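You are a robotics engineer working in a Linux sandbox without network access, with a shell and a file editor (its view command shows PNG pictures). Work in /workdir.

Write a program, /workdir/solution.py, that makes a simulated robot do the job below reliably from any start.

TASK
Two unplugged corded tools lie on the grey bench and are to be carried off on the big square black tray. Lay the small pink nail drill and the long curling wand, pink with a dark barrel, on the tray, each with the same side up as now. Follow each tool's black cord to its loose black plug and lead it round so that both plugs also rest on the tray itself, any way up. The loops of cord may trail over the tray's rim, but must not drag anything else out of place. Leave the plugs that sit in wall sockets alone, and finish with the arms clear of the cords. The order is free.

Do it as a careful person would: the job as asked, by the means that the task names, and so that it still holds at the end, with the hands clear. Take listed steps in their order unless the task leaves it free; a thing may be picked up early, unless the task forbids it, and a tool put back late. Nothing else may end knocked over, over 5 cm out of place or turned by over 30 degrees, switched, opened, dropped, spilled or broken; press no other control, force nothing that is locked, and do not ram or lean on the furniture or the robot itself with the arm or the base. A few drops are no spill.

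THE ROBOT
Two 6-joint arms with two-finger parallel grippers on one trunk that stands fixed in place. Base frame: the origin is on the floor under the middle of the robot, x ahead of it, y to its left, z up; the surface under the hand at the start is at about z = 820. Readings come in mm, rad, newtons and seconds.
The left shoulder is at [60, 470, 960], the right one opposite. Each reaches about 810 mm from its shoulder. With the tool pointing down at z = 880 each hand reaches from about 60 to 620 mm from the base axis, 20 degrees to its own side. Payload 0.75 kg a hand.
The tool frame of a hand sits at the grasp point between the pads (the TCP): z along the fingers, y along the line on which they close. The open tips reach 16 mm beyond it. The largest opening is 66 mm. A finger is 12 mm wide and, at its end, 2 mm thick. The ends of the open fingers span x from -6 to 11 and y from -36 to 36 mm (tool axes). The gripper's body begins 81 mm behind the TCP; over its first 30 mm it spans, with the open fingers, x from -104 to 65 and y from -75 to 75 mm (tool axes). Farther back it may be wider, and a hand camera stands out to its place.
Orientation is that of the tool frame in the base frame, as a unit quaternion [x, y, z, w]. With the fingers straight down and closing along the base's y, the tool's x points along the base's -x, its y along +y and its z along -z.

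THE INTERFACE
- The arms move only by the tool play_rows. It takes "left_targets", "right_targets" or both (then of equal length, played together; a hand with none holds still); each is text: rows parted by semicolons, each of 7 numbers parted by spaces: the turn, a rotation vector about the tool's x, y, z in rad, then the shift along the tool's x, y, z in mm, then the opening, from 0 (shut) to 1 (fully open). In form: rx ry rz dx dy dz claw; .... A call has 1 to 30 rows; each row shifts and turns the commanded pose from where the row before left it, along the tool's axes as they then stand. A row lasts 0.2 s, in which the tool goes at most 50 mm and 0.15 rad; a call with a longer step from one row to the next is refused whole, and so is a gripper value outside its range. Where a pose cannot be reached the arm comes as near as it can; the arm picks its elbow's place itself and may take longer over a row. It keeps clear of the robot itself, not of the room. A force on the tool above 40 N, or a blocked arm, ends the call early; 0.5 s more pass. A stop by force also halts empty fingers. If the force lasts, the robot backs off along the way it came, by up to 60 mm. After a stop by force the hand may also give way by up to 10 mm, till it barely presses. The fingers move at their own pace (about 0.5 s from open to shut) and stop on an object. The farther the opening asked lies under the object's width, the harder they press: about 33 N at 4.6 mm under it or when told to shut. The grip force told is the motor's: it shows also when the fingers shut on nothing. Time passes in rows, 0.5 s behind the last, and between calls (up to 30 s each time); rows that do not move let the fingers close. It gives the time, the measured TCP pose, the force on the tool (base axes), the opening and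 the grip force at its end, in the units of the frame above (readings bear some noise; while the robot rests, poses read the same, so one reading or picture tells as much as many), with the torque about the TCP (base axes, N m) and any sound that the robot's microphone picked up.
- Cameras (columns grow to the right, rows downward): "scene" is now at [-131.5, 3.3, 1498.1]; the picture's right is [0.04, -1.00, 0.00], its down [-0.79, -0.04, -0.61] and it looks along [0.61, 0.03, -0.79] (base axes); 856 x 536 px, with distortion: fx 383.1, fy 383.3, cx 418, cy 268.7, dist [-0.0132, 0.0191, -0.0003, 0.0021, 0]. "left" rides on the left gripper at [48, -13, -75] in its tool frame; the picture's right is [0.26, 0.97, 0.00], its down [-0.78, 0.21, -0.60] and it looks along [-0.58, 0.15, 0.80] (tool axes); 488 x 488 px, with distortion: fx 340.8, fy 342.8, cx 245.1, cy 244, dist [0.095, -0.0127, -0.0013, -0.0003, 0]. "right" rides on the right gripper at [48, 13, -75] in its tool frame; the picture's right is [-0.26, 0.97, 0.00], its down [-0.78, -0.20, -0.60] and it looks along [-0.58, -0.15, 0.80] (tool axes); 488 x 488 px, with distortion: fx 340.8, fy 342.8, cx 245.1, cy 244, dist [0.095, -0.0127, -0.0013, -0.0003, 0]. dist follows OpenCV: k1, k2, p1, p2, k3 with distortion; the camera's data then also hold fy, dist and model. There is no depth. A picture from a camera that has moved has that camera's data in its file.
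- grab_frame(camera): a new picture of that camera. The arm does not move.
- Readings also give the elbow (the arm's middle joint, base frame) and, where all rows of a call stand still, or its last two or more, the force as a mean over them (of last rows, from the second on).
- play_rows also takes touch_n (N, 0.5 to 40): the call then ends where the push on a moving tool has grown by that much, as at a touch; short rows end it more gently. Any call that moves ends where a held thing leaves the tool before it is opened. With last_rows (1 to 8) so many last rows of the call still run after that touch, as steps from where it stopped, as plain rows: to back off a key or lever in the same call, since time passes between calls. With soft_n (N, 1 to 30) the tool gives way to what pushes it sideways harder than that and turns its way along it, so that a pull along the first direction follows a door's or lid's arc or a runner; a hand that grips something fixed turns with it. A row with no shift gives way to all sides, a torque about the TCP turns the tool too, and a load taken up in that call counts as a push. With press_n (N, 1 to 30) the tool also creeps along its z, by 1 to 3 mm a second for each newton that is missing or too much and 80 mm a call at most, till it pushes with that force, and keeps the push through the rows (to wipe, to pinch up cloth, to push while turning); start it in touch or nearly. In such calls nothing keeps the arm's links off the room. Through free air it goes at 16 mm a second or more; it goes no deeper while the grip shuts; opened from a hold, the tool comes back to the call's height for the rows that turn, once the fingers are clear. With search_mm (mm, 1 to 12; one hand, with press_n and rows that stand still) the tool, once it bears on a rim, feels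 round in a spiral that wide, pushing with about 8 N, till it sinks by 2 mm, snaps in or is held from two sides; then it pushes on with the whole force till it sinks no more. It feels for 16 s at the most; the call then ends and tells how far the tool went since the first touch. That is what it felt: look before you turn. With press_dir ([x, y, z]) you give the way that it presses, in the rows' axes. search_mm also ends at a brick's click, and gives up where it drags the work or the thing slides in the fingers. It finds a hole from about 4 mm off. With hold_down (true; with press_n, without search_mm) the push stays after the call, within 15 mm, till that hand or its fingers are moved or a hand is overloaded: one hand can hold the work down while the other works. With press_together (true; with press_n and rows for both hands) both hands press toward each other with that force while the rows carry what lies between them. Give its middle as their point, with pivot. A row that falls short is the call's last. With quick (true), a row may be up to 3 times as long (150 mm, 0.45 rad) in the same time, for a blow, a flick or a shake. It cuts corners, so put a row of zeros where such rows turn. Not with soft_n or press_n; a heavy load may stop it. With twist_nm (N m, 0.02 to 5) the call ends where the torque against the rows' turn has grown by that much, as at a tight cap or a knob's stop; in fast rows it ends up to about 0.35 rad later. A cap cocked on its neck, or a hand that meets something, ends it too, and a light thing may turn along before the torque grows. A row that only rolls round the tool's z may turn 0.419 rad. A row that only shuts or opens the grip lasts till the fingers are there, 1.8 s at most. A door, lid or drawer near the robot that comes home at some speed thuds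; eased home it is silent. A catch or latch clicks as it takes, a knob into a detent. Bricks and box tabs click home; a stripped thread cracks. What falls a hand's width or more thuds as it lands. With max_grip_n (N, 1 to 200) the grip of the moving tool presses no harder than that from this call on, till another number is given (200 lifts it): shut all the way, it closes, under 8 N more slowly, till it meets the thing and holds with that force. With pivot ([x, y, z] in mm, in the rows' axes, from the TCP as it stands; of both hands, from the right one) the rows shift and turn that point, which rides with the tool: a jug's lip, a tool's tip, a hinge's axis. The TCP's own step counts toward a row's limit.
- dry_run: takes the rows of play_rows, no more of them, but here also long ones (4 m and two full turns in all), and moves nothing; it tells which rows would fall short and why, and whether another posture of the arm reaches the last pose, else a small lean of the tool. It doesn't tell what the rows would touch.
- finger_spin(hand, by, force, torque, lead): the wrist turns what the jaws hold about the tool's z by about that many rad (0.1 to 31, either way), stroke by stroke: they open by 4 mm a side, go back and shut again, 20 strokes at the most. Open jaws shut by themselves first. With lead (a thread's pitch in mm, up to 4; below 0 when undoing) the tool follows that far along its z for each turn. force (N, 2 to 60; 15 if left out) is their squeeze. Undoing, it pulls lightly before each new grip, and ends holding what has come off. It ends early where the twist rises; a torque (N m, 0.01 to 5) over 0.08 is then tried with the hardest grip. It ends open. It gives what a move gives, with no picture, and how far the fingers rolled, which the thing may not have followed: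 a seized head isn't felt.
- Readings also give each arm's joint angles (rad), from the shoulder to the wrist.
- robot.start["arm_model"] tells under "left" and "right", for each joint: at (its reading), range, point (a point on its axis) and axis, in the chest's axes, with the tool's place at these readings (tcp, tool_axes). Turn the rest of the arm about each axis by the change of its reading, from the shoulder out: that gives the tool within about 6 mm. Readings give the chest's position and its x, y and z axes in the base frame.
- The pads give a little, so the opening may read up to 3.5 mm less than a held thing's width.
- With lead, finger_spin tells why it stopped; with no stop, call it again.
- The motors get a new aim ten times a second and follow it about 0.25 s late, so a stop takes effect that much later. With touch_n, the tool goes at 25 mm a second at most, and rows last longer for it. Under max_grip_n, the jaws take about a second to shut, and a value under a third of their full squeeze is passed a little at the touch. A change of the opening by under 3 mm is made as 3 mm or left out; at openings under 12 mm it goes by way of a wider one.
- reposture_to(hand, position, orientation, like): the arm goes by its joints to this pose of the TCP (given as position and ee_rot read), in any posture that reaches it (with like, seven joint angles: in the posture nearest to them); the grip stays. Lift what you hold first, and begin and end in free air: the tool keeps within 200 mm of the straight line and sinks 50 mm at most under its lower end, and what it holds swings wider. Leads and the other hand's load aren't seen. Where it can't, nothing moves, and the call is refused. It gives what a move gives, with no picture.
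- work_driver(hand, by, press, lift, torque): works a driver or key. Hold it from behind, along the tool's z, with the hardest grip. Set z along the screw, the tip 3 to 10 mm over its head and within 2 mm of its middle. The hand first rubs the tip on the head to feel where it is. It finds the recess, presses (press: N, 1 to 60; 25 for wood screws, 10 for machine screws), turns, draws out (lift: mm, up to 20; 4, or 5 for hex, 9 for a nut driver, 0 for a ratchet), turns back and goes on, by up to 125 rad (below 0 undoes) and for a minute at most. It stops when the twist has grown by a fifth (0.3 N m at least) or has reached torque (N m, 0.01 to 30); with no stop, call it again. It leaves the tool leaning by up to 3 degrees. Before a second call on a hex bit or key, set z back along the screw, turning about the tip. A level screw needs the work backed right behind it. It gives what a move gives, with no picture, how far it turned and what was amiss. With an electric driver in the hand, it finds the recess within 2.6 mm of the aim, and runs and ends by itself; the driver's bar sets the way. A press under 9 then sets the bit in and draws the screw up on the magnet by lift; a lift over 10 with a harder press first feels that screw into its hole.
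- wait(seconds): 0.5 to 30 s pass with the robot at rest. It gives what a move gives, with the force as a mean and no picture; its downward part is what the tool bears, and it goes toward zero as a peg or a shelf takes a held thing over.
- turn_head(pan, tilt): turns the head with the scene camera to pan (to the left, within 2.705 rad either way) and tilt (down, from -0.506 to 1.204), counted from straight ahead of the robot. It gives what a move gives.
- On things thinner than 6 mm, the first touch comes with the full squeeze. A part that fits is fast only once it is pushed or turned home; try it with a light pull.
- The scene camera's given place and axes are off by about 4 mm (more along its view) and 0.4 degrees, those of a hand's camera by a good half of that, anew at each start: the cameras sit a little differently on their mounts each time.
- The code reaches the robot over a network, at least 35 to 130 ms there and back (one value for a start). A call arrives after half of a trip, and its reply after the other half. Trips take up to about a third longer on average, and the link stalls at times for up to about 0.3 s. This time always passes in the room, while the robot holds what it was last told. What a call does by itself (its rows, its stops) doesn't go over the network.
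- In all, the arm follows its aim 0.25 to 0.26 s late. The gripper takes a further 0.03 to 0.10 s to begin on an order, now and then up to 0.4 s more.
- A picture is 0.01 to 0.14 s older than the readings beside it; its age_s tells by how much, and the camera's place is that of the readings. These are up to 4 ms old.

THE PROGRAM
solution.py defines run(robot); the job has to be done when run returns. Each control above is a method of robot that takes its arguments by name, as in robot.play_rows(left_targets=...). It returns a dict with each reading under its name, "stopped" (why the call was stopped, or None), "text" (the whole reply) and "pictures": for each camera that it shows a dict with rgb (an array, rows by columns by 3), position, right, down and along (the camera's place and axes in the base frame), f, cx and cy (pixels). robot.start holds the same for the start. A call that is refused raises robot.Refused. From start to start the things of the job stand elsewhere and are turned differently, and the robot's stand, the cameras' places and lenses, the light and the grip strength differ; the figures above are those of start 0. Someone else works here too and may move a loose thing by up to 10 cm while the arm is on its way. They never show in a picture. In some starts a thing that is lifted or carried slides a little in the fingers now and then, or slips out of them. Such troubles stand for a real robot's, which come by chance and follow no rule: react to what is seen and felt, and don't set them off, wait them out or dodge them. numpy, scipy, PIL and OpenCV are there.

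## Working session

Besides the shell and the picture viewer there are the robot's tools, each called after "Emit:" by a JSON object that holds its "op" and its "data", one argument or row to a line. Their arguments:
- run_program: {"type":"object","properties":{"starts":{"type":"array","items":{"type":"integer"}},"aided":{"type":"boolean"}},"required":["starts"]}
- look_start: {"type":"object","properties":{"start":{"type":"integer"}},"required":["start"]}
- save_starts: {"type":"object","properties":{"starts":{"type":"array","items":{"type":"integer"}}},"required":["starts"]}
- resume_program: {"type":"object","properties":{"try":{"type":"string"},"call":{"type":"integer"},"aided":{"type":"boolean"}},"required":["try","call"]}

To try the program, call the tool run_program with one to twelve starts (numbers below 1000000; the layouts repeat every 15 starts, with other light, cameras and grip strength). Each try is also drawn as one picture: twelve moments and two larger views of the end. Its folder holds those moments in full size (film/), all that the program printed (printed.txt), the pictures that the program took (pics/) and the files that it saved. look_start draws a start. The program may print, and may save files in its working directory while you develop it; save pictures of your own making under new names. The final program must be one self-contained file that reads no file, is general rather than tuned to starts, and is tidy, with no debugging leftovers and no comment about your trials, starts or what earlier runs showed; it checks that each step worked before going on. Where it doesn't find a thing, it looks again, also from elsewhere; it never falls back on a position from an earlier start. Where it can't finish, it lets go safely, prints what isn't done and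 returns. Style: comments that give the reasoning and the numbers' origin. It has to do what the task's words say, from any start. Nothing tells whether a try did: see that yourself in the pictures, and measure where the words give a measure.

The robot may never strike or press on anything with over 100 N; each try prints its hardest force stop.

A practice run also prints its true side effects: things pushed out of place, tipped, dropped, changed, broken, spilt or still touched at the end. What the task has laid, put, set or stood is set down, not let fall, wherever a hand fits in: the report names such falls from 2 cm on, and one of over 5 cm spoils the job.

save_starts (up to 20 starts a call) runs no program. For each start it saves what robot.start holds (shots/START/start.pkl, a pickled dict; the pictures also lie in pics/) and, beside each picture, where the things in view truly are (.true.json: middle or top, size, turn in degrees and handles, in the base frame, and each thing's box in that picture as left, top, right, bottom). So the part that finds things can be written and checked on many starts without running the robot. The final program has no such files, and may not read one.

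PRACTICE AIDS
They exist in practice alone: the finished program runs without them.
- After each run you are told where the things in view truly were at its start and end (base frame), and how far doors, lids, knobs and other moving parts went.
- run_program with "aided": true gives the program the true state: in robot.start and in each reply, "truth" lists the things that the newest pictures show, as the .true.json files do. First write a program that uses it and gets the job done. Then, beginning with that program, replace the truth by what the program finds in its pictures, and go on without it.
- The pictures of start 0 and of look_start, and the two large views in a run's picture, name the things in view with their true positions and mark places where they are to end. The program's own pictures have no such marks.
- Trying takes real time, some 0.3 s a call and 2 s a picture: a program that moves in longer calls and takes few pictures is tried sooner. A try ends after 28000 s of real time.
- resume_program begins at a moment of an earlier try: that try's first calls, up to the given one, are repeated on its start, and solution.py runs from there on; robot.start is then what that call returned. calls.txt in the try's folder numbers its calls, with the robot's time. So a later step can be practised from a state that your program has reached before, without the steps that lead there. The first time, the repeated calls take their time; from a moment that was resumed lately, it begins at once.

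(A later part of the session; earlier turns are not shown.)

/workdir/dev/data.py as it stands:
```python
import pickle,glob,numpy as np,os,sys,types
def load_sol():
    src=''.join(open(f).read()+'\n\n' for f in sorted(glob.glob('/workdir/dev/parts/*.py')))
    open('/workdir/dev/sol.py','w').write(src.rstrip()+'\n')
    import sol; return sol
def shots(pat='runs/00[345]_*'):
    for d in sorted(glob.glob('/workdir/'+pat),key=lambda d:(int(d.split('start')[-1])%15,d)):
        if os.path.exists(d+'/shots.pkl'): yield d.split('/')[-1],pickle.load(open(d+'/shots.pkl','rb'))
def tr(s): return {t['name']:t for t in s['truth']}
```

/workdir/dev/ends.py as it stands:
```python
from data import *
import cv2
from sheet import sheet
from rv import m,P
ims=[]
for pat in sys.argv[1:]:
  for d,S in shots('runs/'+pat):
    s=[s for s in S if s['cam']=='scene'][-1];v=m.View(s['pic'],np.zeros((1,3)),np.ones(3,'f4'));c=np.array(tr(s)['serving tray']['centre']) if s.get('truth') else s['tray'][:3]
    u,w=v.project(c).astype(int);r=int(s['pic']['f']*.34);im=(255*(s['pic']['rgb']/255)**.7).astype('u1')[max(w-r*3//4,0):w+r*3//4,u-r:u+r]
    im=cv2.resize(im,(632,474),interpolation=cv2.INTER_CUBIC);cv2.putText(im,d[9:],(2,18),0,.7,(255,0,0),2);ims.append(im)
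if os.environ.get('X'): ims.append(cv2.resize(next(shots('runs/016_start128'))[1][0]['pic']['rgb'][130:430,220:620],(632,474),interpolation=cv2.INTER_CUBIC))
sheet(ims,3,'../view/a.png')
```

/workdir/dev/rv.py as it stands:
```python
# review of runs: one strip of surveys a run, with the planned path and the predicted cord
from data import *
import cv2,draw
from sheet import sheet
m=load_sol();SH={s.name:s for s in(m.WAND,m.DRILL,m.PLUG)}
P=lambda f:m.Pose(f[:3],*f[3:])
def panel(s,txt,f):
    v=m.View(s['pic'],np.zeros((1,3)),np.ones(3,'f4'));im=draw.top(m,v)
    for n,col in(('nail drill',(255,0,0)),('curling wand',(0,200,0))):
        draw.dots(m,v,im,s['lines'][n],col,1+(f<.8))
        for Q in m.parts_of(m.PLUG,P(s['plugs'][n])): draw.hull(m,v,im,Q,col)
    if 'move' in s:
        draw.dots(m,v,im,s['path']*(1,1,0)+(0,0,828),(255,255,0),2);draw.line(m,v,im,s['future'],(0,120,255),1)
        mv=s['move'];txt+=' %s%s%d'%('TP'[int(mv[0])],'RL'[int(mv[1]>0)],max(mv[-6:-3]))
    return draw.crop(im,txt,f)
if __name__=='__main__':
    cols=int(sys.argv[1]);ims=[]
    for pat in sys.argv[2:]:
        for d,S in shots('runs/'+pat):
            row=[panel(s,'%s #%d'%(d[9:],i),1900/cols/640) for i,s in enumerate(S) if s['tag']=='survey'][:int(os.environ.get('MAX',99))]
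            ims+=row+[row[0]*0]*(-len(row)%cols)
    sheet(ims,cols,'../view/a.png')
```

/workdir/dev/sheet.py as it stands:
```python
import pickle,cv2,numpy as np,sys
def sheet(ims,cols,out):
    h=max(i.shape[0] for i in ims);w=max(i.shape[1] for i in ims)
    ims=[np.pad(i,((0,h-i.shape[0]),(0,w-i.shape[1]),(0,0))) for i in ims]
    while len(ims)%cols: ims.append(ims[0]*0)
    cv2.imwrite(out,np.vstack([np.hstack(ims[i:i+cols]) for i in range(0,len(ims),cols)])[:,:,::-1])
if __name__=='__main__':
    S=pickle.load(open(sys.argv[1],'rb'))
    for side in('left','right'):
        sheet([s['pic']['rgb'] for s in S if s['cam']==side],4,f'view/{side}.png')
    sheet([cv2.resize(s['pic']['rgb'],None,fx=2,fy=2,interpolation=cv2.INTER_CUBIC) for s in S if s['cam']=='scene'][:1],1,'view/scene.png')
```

Emit:
{"op": "run_program", "data": {
  "starts": [169,161,163,172],
  "aided": true
}}

```text
start 169: the program ran to its end; ended at 392 s after 157 calls; force stops 0; side effects: none; picture: runs/022_start169/film.png
truly, at the start (base frame, mm): nail drill middle [444.0, 230.0, 834.0], turned -18.0 degrees; serving tray middle [418.0, -17.0, 827.0], turned 171.0 degrees; curling wand middle [566.0, -336.0, 841.0], turned 88.0 degrees; curling wand plug middle [355.0, -335.0, 841.0], turned -47.0 degrees; nail drill plug middle [611.0, 242.0, 841.0], turned -133.0 degrees; curling wand cord middle [331.0, -199.0, 838.0]; nail drill switch middle [441.0, 230.0, 851.0], turned to -12.0 degrees (shut -12.0, open 12.0); nail drill bit middle [537.0, 199.0, 834.0], turned to -0.0 degrees (shut 0.0, open 360.0); curling wand switch middle [497.0, -334.0, 865.0], turned to -12.0 degrees (shut -12.0, open 12.0); colour mixer switch middle [654.0, 43.0,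 841.0], turned to -12.0 degrees (shut -12.0, open 12.0); colour mixer paddle middle [712.0, 105.0, 1083.0], turned to 0.0 degrees (shut 0.0, open 360.0); nail drill cord middle [475.0, 440.0, 827.0]; sectioning clip lever middle [530.0, 445.0, 832.0], turned to -0.0 degrees (shut 0.0, open 30.0); sectioning clip middle [530.0, 445.0, 821.0], turned -93.0 degrees; sectioning clip lever middle [558.0, 445.0, 832.0], turned to -0.0 degrees (shut 0.0, open 30.0)
truly, at the end (base frame, mm): nail drill middle [458.0, 40.0, 838.0], turned -37.0 degrees; serving tray middle [418.0, -17.0, 827.0], turned 172.0 degrees; curling wand middle [433.0, -16.0, 845.0], turned -137.0 degrees; curling wand plug middle [329.0, -50.0, 846.0], turned 125.0 degrees; nail drill plug middle [527.0, 56.0, 845.0], turned -170.0 degrees; sectioning clip lever middle [535.0, 445.0, 832.0], turned to -0.0 degrees (shut 0.0, open 30.0); colour scale tare button middle [554.0, -530.0, 839.0], slid to -0.0 (shut 0.0, open 2.0); sectioning clip lever middle [525.0, 570.0, 832.0], turned to -0.0 degrees (shut 0.0, open 30.0); sectioning clip middle [535.0, 445.0, 821.0], turned -88.0 degrees; sectioning clip lever middle [558.0, 445.0, 832.0], turned to -0.0 degrees (shut 0.0, open 30.0); sectioning clip middle [525.0, 571.0, 821.0], turned -91.0 degrees; sectioning clip middle [558.0, 445.0, 821.0], turned -91.0 degrees; sectioning clip lever middle [571.0, 566.0, 832.0], turned to -0.0 degrees (shut 0.0, open 30.0); sectioning clip middle [571.0, 567.0, 821.0], turned -82.0 degrees; curling wand cord middle [415.0, -194.0, 838.0]; colour scale middle [640.0, -475.0, 829.0], turned -90.0 degrees
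truly, parts that move: nail drill switch turns from -12 (shut) to 12 (open) degrees: -12 at the start, -12 to -12 on the way, -12 at the end; nail drill bit turns from 0 (shut) to 360 (open) degrees: -0 at the start, -0 to -0 on the way, 0 at the end; curling wand switch turns from -12 (shut) to 12 (open) degrees: -12 at the start, -12 to -12 on the way, -12 at the end; colour mixer switch turns from -12 (shut) to 12 (open) degrees: -12 at the start, -12 to -12 on the way, -12 at the end; colour mixer paddle turns from 0 (shut) to 360 (open) degrees: 0 at the start, 0 to 0 on the way, 0 at the end; sectioning clip lever turns from 0 (shut) to 30 (open) degrees: -0 at the start, -0 to -0 on the way, -0 at the end; sectioning clip lever turns from 0 (shut) to 30 (open) degrees: -0 at the start, -0 to -0 on the way, -0 at the end; sectioning clip lever turns from 0 (shut) to 30 (open) degrees: -0 at the start, -0 to -0 on the way, -0 at the end
Both tools and both plugs lie on the tray.

start 161: the program ran to its end; ended at 306 s after 126 calls; force stops 0; side effects: none; picture: runs/022_start161/film.png
truly, at the start (base frame, mm): nail drill middle [416.0, 317.0, 834.0], turned 95.0 degrees; serving tray middle [398.0, 46.0, 827.0], turned 173.0 degrees; curling wand middle [527.0, -258.0, 841.0], turned -90.0 degrees; curling wand plug middle [434.0, -334.0, 841.0], turned -91.0 degrees; nail drill plug middle [638.0, 377.0, 841.0], turned -170.0 degrees; nail drill switch middle [417.0, 314.0, 851.0], turned to -12.0 degrees (shut -12.0, open 12.0); nail drill bit middle [407.0, 415.0, 834.0], turned to -0.0 degrees (shut 0.0, open 360.0); colour mixer paddle middle [662.0, 155.0, 1083.0], turned to 0.0 degrees (shut 0.0, open 360.0); nail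 drill cord middle [395.0, 452.0, 828.0]; colour mixer switch middle [604.0, 93.0, 841.0], turned to -12.0 degrees (shut -12.0, open 12.0); curling wand switch middle [596.0, -258.0, 865.0], turned to -12.0 degrees (shut -12.0, open 12.0); sectioning clip lever middle [480.0, 495.0, 832.0], turned to -0.0 degrees (shut 0.0, open 30.0); sectioning clip middle [480.0, 495.0, 821.0], turned -93.0 degrees; sectioning clip lever middle [508.0, 495.0, 832.0], turned to -0.0 degrees (shut 0.0, open 30.0); sectioning clip middle [508.0, 495.0, 821.0], turned -91.0 degrees
truly, at the end (base frame, mm): nail drill middle [370.0, 145.0, 839.0], turned 10.0 degrees; serving tray middle [396.0, 44.0, 827.0], turned 173.0 degrees; curling wand middle [406.0, 57.0, 845.0], turned -61.0 degrees; curling wand plug middle [452.0, -57.0, 845.0], turned -82.0 degrees; nail drill plug middle [484.0, 8.0, 845.0], turned 120.0 degrees; sectioning clip lever middle [480.0, 495.0, 832.0], turned to -0.0 degrees (shut 0.0, open 30.0); colour scale tare button middle [504.0, -480.0, 839.0], slid to -0.0 (shut 0.0, open 2.0); sectioning clip middle [480.0, 495.0, 821.0], turned -93.0 degrees; sectioning clip lever middle [508.0, 495.0, 832.0], turned to -0.0 degrees (shut 0.0, open 30.0); sectioning clip lever middle [467.0, 609.0, 832.0], turned to -0.0 degrees (shut 0.0, open 30.0); sectioning clip middle [508.0, 495.0, 821.0], turned -91.0 degrees; sectioning clip middle [467.0, 610.0, 821.0], turned -92.0 degrees; sectioning clip lever middle [505.0, 631.0, 832.0], turned to -0.0 degrees (shut 0.0, open 30.0); sectioning clip middle [505.0, 631.0, 821.0], turned -85.0 degrees; nail drill cord middle [477.0, 249.0, 837.0]; colour scale middle [590.0, -425.0, 829.0], turned -90.0 degrees
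truly, parts that move: nail drill switch turns from -12 (shut) to 12 (open) degrees: -12 at the start, -12 to -12 on the way, -12 at the end; nail drill bit turns from 0 (shut) to 360 (open) degrees: -0 at the start, -0 to -0 on the way, 0 at the end; colour mixer paddle turns from 0 (shut) to 360 (open) degrees: 0 at the start, 0 to 0 on the way, 0 at the end; colour mixer switch turns from -12 (shut) to 12 (open) degrees: -12 at the start, -12 to -12 on the way, -12 at the end; curling wand switch turns from -12 (shut) to 12 (open) degrees: -12 at the start, -12 to -12 on the way, -12 at the end; sectioning clip lever turns from 0 (shut) to 30 (open) degrees: -0 at the start, -0 to -0 on the way, -0 at the end; sectioning clip lever turns from 0 (shut) to 30 (open) degrees: -0 at the start, -0 to -0 on the way, -0 at the end; sectioning clip lever turns from 0 (shut) to 30 (open) degrees: -0 at the start, -0 to -0 on the way, -0 at the end
Both tools and both plugs lie on the tray.

start 163: the program ran to its end; ended at 490 s after 162 calls; force stops 0; side effects: none; picture: runs/022_start163/film.png
truly, at the start (base frame, mm): nail drill middle [290.0, 289.0, 834.0], turned 155.0 degrees; serving tray middle [395.0, 33.0, 827.0], turned 3.0 degrees; curling wand middle [395.0, -295.0, 841.0], turned -173.0 degrees; curling wand plug middle [284.0, -254.0, 839.0], turned 28.0 degrees; nail drill plug middle [646.0, 369.0, 841.0], turned -107.0 degrees; nail drill switch middle [293.0, 288.0, 851.0], turned to -12.0 degrees (shut -12.0, open 12.0); nail drill bit middle [202.0, 330.0, 834.0], turned to 0.0 degrees (shut 0.0, open 360.0); curling wand switch middle [403.0, -364.0, 865.0], turned to -12.0 degrees (shut -12.0, open 12.0); nail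 drill cord middle [332.0, 397.0, 827.0]; colour mixer switch middle [604.0, 93.0, 841.0], turned to -12.0 degrees (shut -12.0, open 12.0); colour mixer paddle middle [662.0, 155.0, 1083.0], turned to 0.0 degrees (shut 0.0, open 360.0); curling wand cord middle [244.0, -484.0, 817.0]; sectioning clip lever middle [480.0, 495.0, 832.0], turned to -0.0 degrees (shut 0.0, open 30.0); sectioning clip middle [480.0, 496.0, 821.0], turned -93.0 degrees; sectioning clip lever middle [508.0, 496.0, 832.0], turned to -0.0 degrees (shut 0.0, open 30.0); colour scale tare button middle [504.0, -480.0, 839.0], slid to -0.0 (shut 0.0, open 2.0)
truly, at the end (base frame, mm): nail drill middle [449.0, 155.0, 838.0], turned 175.0 degrees; serving tray middle [394.0, 34.0, 827.0], turned 3.0 degrees; curling wand middle [383.0, 42.0, 845.0], turned -138.0 degrees; curling wand plug middle [305.0, -42.0, 845.0], turned 48.0 degrees; nail drill plug middle [500.0, 35.0, 845.0], turned 166.0 degrees; sectioning clip lever middle [473.0, 482.0, 832.0], turned to -0.0 degrees (shut 0.0, open 30.0); sectioning clip middle [473.0, 482.0, 821.0], turned -92.0 degrees; colour scale tare button middle [504.0, -480.0, 839.0], slid to -0.0 (shut 0.0, open 2.0); sectioning clip lever middle [496.0, 533.0, 832.0], turned to -0.0 degrees (shut 0.0, open 30.0); sectioning clip middle [496.0, 533.0, 821.0], turned -91.0 degrees; sectioning clip lever middle [480.0, 605.0, 832.0], turned to -0.0 degrees (shut 0.0, open 30.0); sectioning clip middle [480.0, 605.0, 821.0], turned -92.0 degrees; sectioning clip lever middle [508.0, 626.0, 832.0], turned to -0.0 degrees (shut 0.0, open 30.0); curling wand cord middle [402.0, -241.0, 835.0]; sectioning clip middle [508.0, 626.0, 821.0], turned -87.0 degrees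; colour scale middle [590.0, -425.0, 829.0], turned -90.0 degrees
truly, parts that move: nail drill switch turns from -12 (shut) to 12 (open) degrees: -12 at the start, -12 to -12 on the way, -12 at the end; nail drill bit turns from 0 (shut) to 360 (open) degrees: 0 at the start, 0 to 0 on the way, 0 at the end; curling wand switch turns from -12 (shut) to 12 (open) degrees: -12 at the start, -12 to -12 on the way, -12 at the end; colour mixer switch turns from -12 (shut) to 12 (open) degrees: -12 at the start, -12 to -12 on the way, -12 at the end; colour mixer paddle turns from 0 (shut) to 360 (open) degrees: 0 at the start, 0 to 0 on the way, 0 at the end; sectioning clip lever turns from 0 (shut) to 30 (open) degrees: -0 at the start, -0 to -0 on the way, -0 at the end; sectioning clip lever turns from 0 (shut) to 30 (open) degrees: -0 at the start, -0 to -0 on the way, -0 at the end; colour scale tare button slides from 0 (shut) to 2 (open) mm: -0 at the start, -0 to -0 on the way, -0 at the end
Both tools and both plugs lie on the tray.

start 172: the program ran to its end; ended at 247 s after 78 calls; force stops 0; side effects: none; picture: runs/022_start172/film.png
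truly, at the start (base frame, mm): nail drill middle [394.0, 388.0, 834.0], turned -164.0 degrees; serving tray middle [399.0, 112.0, 827.0], turned 9.0 degrees; curling wand middle [360.0, -282.0, 841.0], turned 52.0 degrees; curling wand plug middle [377.0, -443.0, 841.0], turned 115.0 degrees; nail drill plug middle [543.0, 421.0, 841.0], turned 73.0 degrees; nail drill switch middle [397.0, 390.0, 851.0], turned to -12.0 degrees (shut -12.0, open 12.0); curling wand switch middle [306.0, -239.0, 865.0], turned to -12.0 degrees (shut -12.0, open 12.0); nail drill bit middle [300.0, 361.0, 834.0], turned to -0.0 degrees (shut 0.0, open 360.0); curling wand cord middle [444.0, -192.0, 829.0]; nail drill cord middle [592.0, 250.0, 839.0]; colour mixer paddle middle [712.0, 205.0, 1083.0], turned to 0.0 degrees (shut 0.0, open 360.0); colour mixer switch middle [654.0, 143.0, 841.0], turned to -12.0 degrees (shut -12.0, open 12.0); sectioning clip lever middle [530.0, 545.0, 832.0], turned to -0.0 degrees (shut 0.0, open 30.0); sectioning clip middle [530.0, 545.0, 821.0], turned -93.0 degrees; sectioning clip lever middle [558.0, 545.0, 832.0], turned to -0.0 degrees (shut 0.0, open 30.0); sectioning clip middle [558.0, 545.0, 821.0], turned -91.0 degrees
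truly, at the end (base frame, mm): nail drill middle [425.0, 203.0, 838.0], turned -158.0 degrees; serving tray middle [399.0, 112.0, 827.0], turned 9.0 degrees; curling wand middle [388.0, 71.0, 857.0], turned -120.0 degrees; curling wand plug middle [382.0, 20.0, 845.0], turned -119.0 degrees; nail drill plug middle [453.0, 131.0, 845.0], turned 156.0 degrees; sectioning clip lever middle [530.0, 545.0, 832.0], turned to -0.0 degrees (shut 0.0, open 30.0); colour scale tare button middle [554.0, -430.0, 839.0], slid to -0.0 (shut 0.0, open 2.0); sectioning clip middle [530.0, 545.0, 821.0], turned -93.0 degrees; sectioning clip lever middle [558.0, 545.0, 832.0], turned to -0.0 degrees (shut 0.0, open 30.0); sectioning clip middle [558.0, 545.0, 821.0], turned -91.0 degrees; nail drill switch middle [428.0, 205.0, 855.0], turned to -12.0 degrees (shut -12.0, open 12.0); sectioning clip lever middle [530.0, 655.0, 832.0], turned to -0.0 degrees (shut 0.0, open 30.0); sectioning clip middle [530.0, 655.0, 821.0], turned -92.0 degrees; nail drill bit middle [335.0, 167.0, 838.0], turned to 0.0 degrees (shut 0.0, open 360.0); sectioning clip lever middle [558.0, 655.0, 832.0], turned to -0.0 degrees (shut 0.0, open 30.0); sectioning clip middle [558.0, 655.0, 821.0], turned -85.0 degrees
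truly, parts that move: nail drill switch turns from -12 (shut) to 12 (open) degrees: -12 at the start, -12 to -12 on the way, -12 at the end; curling wand switch turns from -12 (shut) to 12 (open) degrees: -12 at the start, -12 to -12 on the way, -12 at the end; nail drill bit turns from 0 (shut) to 360 (open) degrees: -0 at the start, -0 to -0 on the way, 0 at the end; colour mixer paddle turns from 0 (shut) to 360 (open) degrees: 0 at the start, 0 to 0 on the way, -0 at the end; colour mixer switch turns from -12 (shut) to 12 (open) degrees: -12 at the start, -12 to -11.4 on the way, -11.4 at the end; sectioning clip lever turns from 0 (shut) to 30 (open) degrees: -0 at the start, -0 to -0 on the way, -0 at the end; sectioning clip lever turns from 0 (shut) to 30 (open) degrees: -0 at the start, -0 to -0 on the way, -0 at the end; sectioning clip lever turns from 0 (shut) to 30 (open) degrees: -0 at the start, -0 to -0 on the way, -0 at the end
Both tools and both plugs lie on the tray.
```

```bash
cd /workdir/dev; python ev.py '022*'; grep -h 'UNTHREAD\|PUT BACK\|NO GRASP\|PLAN' ../runs/022_start{169,161,163,172}/log.txt | sed 's/array.*//' | cut -c1-60; python rv.py 3 '022_start172'; cp ../view/a.png ../view/b.png;  python ends.py '022*'
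```

```text
169 moves 6 nograsp 0 stop 1 | W m130 z845 t0 f824; D m82 z838 t1 f824; wp m61 z846 t21 f816; dp m47 z845 t5 f822; [clip 16mm 1° t0] [clip 17mm 3° t0]
172 moves 4 nograsp 0 stop 0 | W m106 z857 t27 f822; D m59 z838 t0 f824; wp m56 z845 t180 f824; dp m88 z845 t6 f822;
161 moves 5 nograsp 0 stop 0 | W m130 z845 t1 f821; D m47 z839 t2 f824; wp m51 z845 t1 f824; dp m53 z845 t3 f823; [clip 13mm 0° t0] [clip 26mm 0° t0]
163 moves 6 nograsp 2 stop 0 | W m134 z845 t1 f822; D m27 z838 t0 f824; wp m52 z845 t7 f822; dp m39 z845 t3 f823; [clip 14mm 1° t0] [clip 39mm 0° t0] [clip 21mm -2° t0]
UNTHREAD teal (np.float64(3.9621961438884874), 
UNTHREAD yellow (np.float64(13.090850752376317), 
PLAN curling wand 5.82 
PLAN curling wand 3.22 
PLAN nail drill 12.88 
PLAN nail drill 5.93 
PUT BACK teal 21.08 [  0.     1.     0.     0.     0.     0.
PUT BACK yellow 6.35 [  0.     1.     0.     0.     0.     0
PUT BACK yellow 7.20 [  0.     1.     0.     0.     0.     0
UNTHREAD teal (np.float64(35.31524162797214), 
UNTHREAD yellow (np.float64(41.40003597894538), 
PLAN curling wand 8.79 
PLAN curling wand 2.44 
PLAN nail drill 6.86 
PLAN nail drill 3.60 
PUT BACK teal 19.20 [  0.     1.     1.     0.     0.     0.
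UNTHREAD pink (np.float64(10.83682137418822), 
UNTHREAD purple (np.float64(33.15070753674581), 
PLAN curling wand 9.70 
PLAN curling wand 11.06 
NO GRASP
PLAN curling wand 10.11 
NO GRASP
PLAN curling wand 10.24 
PLAN curling wand 12.01 
PLAN nail drill 8.46 
PLAN nail drill 3.95 
PUT BACK pink 21.32 [  0.     1.     1.     0.     0.     0.
PLAN curling wand 14.58 
PLAN curling wand 9.07 
PLAN nail drill 4.26 
PLAN nail drill 1.91 
```

View /workdir/view/b.png

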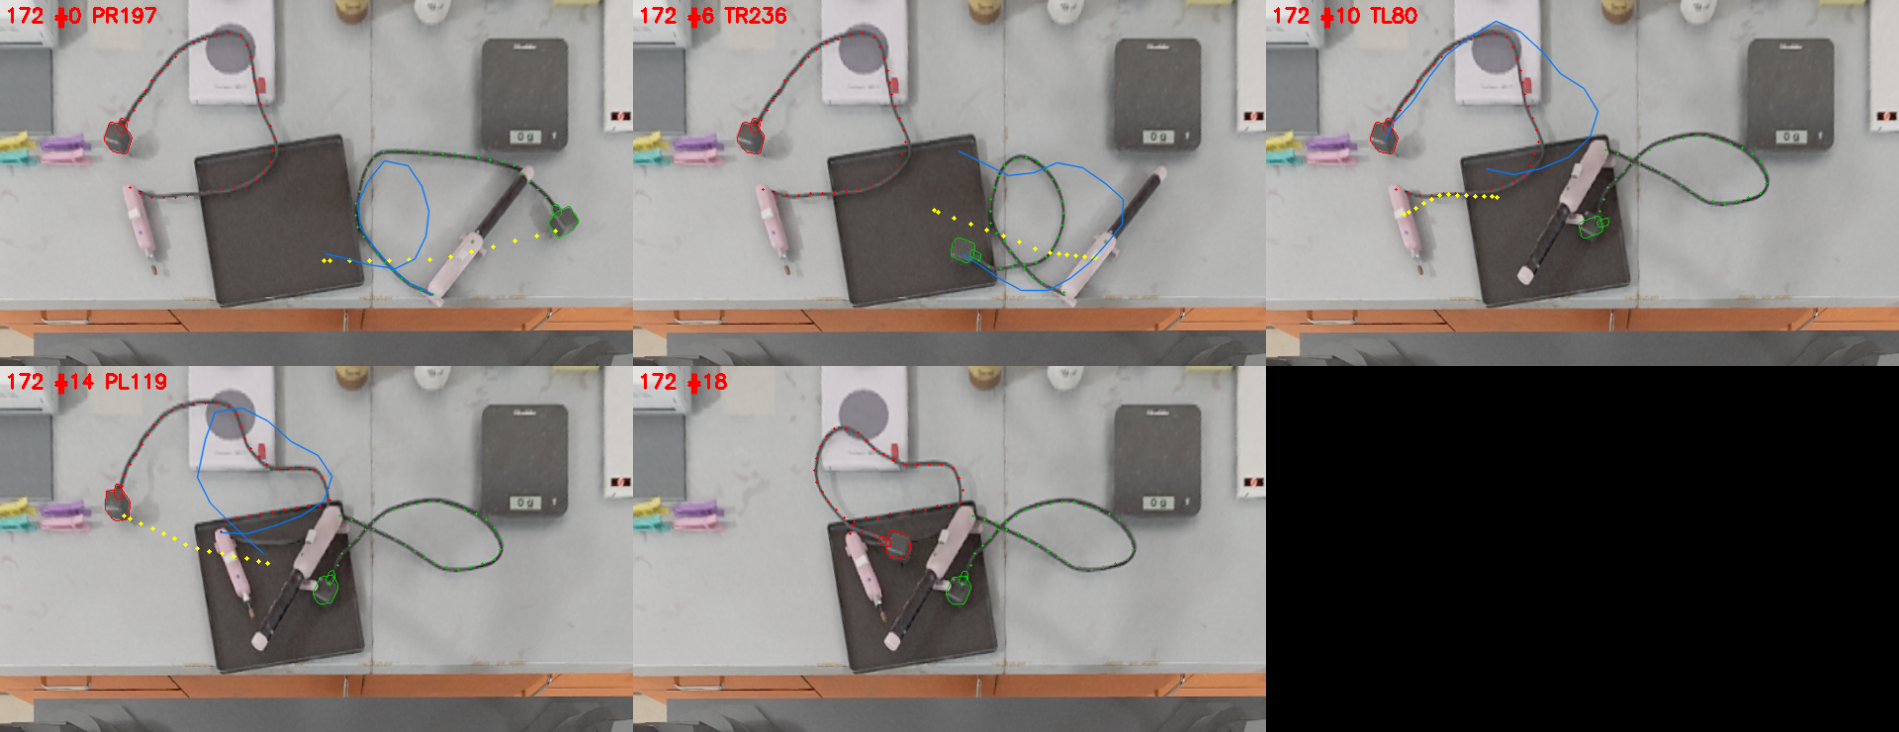

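```bash
cd /workdir/dev; f(){ sed 's/ q \[[^]]*\]//' ../runs/022_start$1/log.txt | cut -c1-170; }; f 172 | sed -n '/SURVEY 6/,/SURVEY 10/p'; echo; f 169 | grep -B7 -A6 STOP; echo; f 163 | grep -B3 'NO GRASP'; f 161 | grep doubts | sed -n '1,3p;$p'; MAX=6 python rv.py 3 '022_start163'
```

```text
SURVEY 6 ('curl', 0, 1, 268) ('nail', 0, 0, 464)
  attempt [(9.9, [0])]
  attempt [(9.5, [0])]
  attempt [(9.1, [0])]
PLAN curling wand 9.07 
      [  0.    -1.     1.     0.     0.     0.22  -0.15   0.05 465.47  48.7    2.55 210.4  236.15  78.62 -38.46 -65.8   -0.51]
    right 114.10 [ 383. -274.  968.] [-2.3 -1.6  2.6] F [-14.9, -7.8, -3.2] w 66.00 
    right 115.00 [ 383. -274.  938.] [ 0.6 -0.1  7.1] F [1.5, -0.8, 6.6] w 66.00 
close 7 curling wand [-7.8 -3.4 -4.5] 0.02 0.00 match 0.87
    right 116.60 [ 344. -261.  882.] [ 1.6 -0.5  5. ] F [4.1, 1.6, 4.6] w 66.00 
close 8 curling wand [-5.8  4.1 -4.5] 0.02 0.00 match 0.88
    right 118.10 [ 329. -257.  840.] [2.8 1.  6.5] F [2.2, 0.1, 7.0] w 66.00 
    right 119.50 [ 329. -257.  840.] [2.  1.5 5.8] F [0.9, -1.3, 6.8] w 34.80 
    right 126.20 [428.  67. 897.] [ -89.2 -229.9  185.1] F [-10.8, -12.2, -13.2] w 34.80 
    right 131.50 [428.  67. 897.] [-0.8 -2.8 -1.9] F [-9.9, -18.6, -1.0] w 34.80 
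tray shift [0. 0. 0.] 0.00
    right 132.90 [428.  67. 874.] [0.8 0.9 8.2] F [8.7, 14.4, 11.2] w 34.70 
    right 134.30 [427.  66. 841.] [ 7.   9.  40.1] F [11.8, 18.3, 21.7] w 34.80 
    right 135.60 [427.  66. 841.] [ 5.2  6.1 28.7] F [9.3, 14.8, 16.3] w 49.70 
    right 137.60 [397.  49. 965.] [ -0.3  -3.  -24.7] F [0.7, 1.1, -8.2] w 50.80 
    right 141.00 [ 320. -470. 1120.] [ 0.8 -0.3 -9.5] F [1.8, 0.2, -7.4] w 65.80 
pairs [(-20.2, [384.0, 24.0], [562.0, 422.0]), (-16.4, [506.0, -42.0], [562.0, 422.0]), (-9.8, [376.0, -46.0], [562.0, 422.0])]
doubts [0, 0] [('pi', 541, 549, -92), ('pu', 569, 550, -88), ('te', 538, 659, -93), ('ye', 571, 662, -84)]
SURVEY 10 ('curl', 1, 1, 432) ('nail', 0, 0, 464)

clip close [ -7.23 -15.11   4.     0.02   0.     0.  ]
    left 344.80 [506. 427. 878.] [ 2.2 -1.3  5.9] F [4.3, 1.1, 6.1] w 65.80 
clip close [ 0.27  2.65 -3.6   0.02  0.    0.  ]
    left 346.20 [506. 427. 878.] [ 2.  -1.5  4. ] F [5.3, 0.3, 6.4] w 27.90 
    left 347.60 [505. 431. 833.] [ 2.9 -3.3  6.1] F [4.0, -2.0, 6.8] w 27.90 
    left 348.80 [505. 431. 833.] [ 2.8 -3.2  5.7] F [-1.6, 0.5, 5.1] w 11.70 
    left 350.60 [570. 553. 881.] [ -64.3 -122.    -0.6] F [8.2, -1.0, 2.4] w 0.00 stopped in row 4 (left hand): the held thing left the tool; the commanded pose is now th
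STOP stopped in row 4 (left hand): the held thing left the tool; the commanded pose is now the measured one
    left 351.60 [506. 431. 881.] [0. 0. 0.] F [9.9, -0.7, 3.1] w 0.00 
    left 353.60 [ 510.  433. 1016.] [ -0.3  -0.8 -14.2] F [-0.9, -0.4, -8.3] w 0.00 
    left 356.20 [ 320.  470. 1120.] [ 4.2 -1.2 -1.9] F [11.9, -1.4, 6.5] w 65.50 
pairs [(-28.7, [344.0, -40.0], [542.0, 70.0]), (-17.5, [414.0, -34.0], [542.0, 70.0]), (-15.8, [344.0, -40.0], [524.0, -4.0])]
doubts [0, 0] [('pi', 544, 449, -85), ('pu', 568, 452, -89), ('te', 532, 579, -90), ('ye', 505, 448, -79)]
SURVEY 31 ('curl', 1, 1, 332) ('nail', 1, 1, 416)

    right 163.10 [ 353. -101.  847.] [ 2.9  3.4 11.6] F [4.0, 4.9, 9.1] w 66.10 
    right 164.80 [ 353. -101.  847.] [ 3.4  3.  11.5] F [1.1, 0.5, 7.8] w 55.70 
    right 166.00 [ 353. -101.  847.] [ 3.   3.3 10.8] F [5.7, 6.3, 9.8] w 65.80 
NO GRASP
--
    right 210.70 [359. -48. 981.] [-2.3 -2.   2.1] F [-14.8, -22.9, -9.3] w 65.80 
    right 211.60 [359. -48. 951.] [-1.   0.7  7.1] F [2.8, 4.5, 5.6] w 65.80 
close 16 plug [-16.5 -24.3  -5. ] 2.64 0.12 match 0.66
NO GRASP
doubts [0, 0] [('pi', 485, 492, -93), ('pu', 511, 493, -90), ('te', 484, 602, -91), ('ye', 515, 602, -83)]
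doubts [0, 0] [('pi', 485, 492, -93), ('pu', 511, 492, -90), ('te', 464, 637, -93), ('ye', 514, 602, -84)]
doubts [0, 0] [('pi', 485, 491, -94), ('pu', 511, 492, -91), ('te', 465, 637, -92), ('ye', 511, 629, -84)]
doubts [0, 0] [('pi', 485, 492, -92), ('pu', 512, 493, -90), ('te', 472, 607, -92), ('ye', 511, 629, -83)]
```

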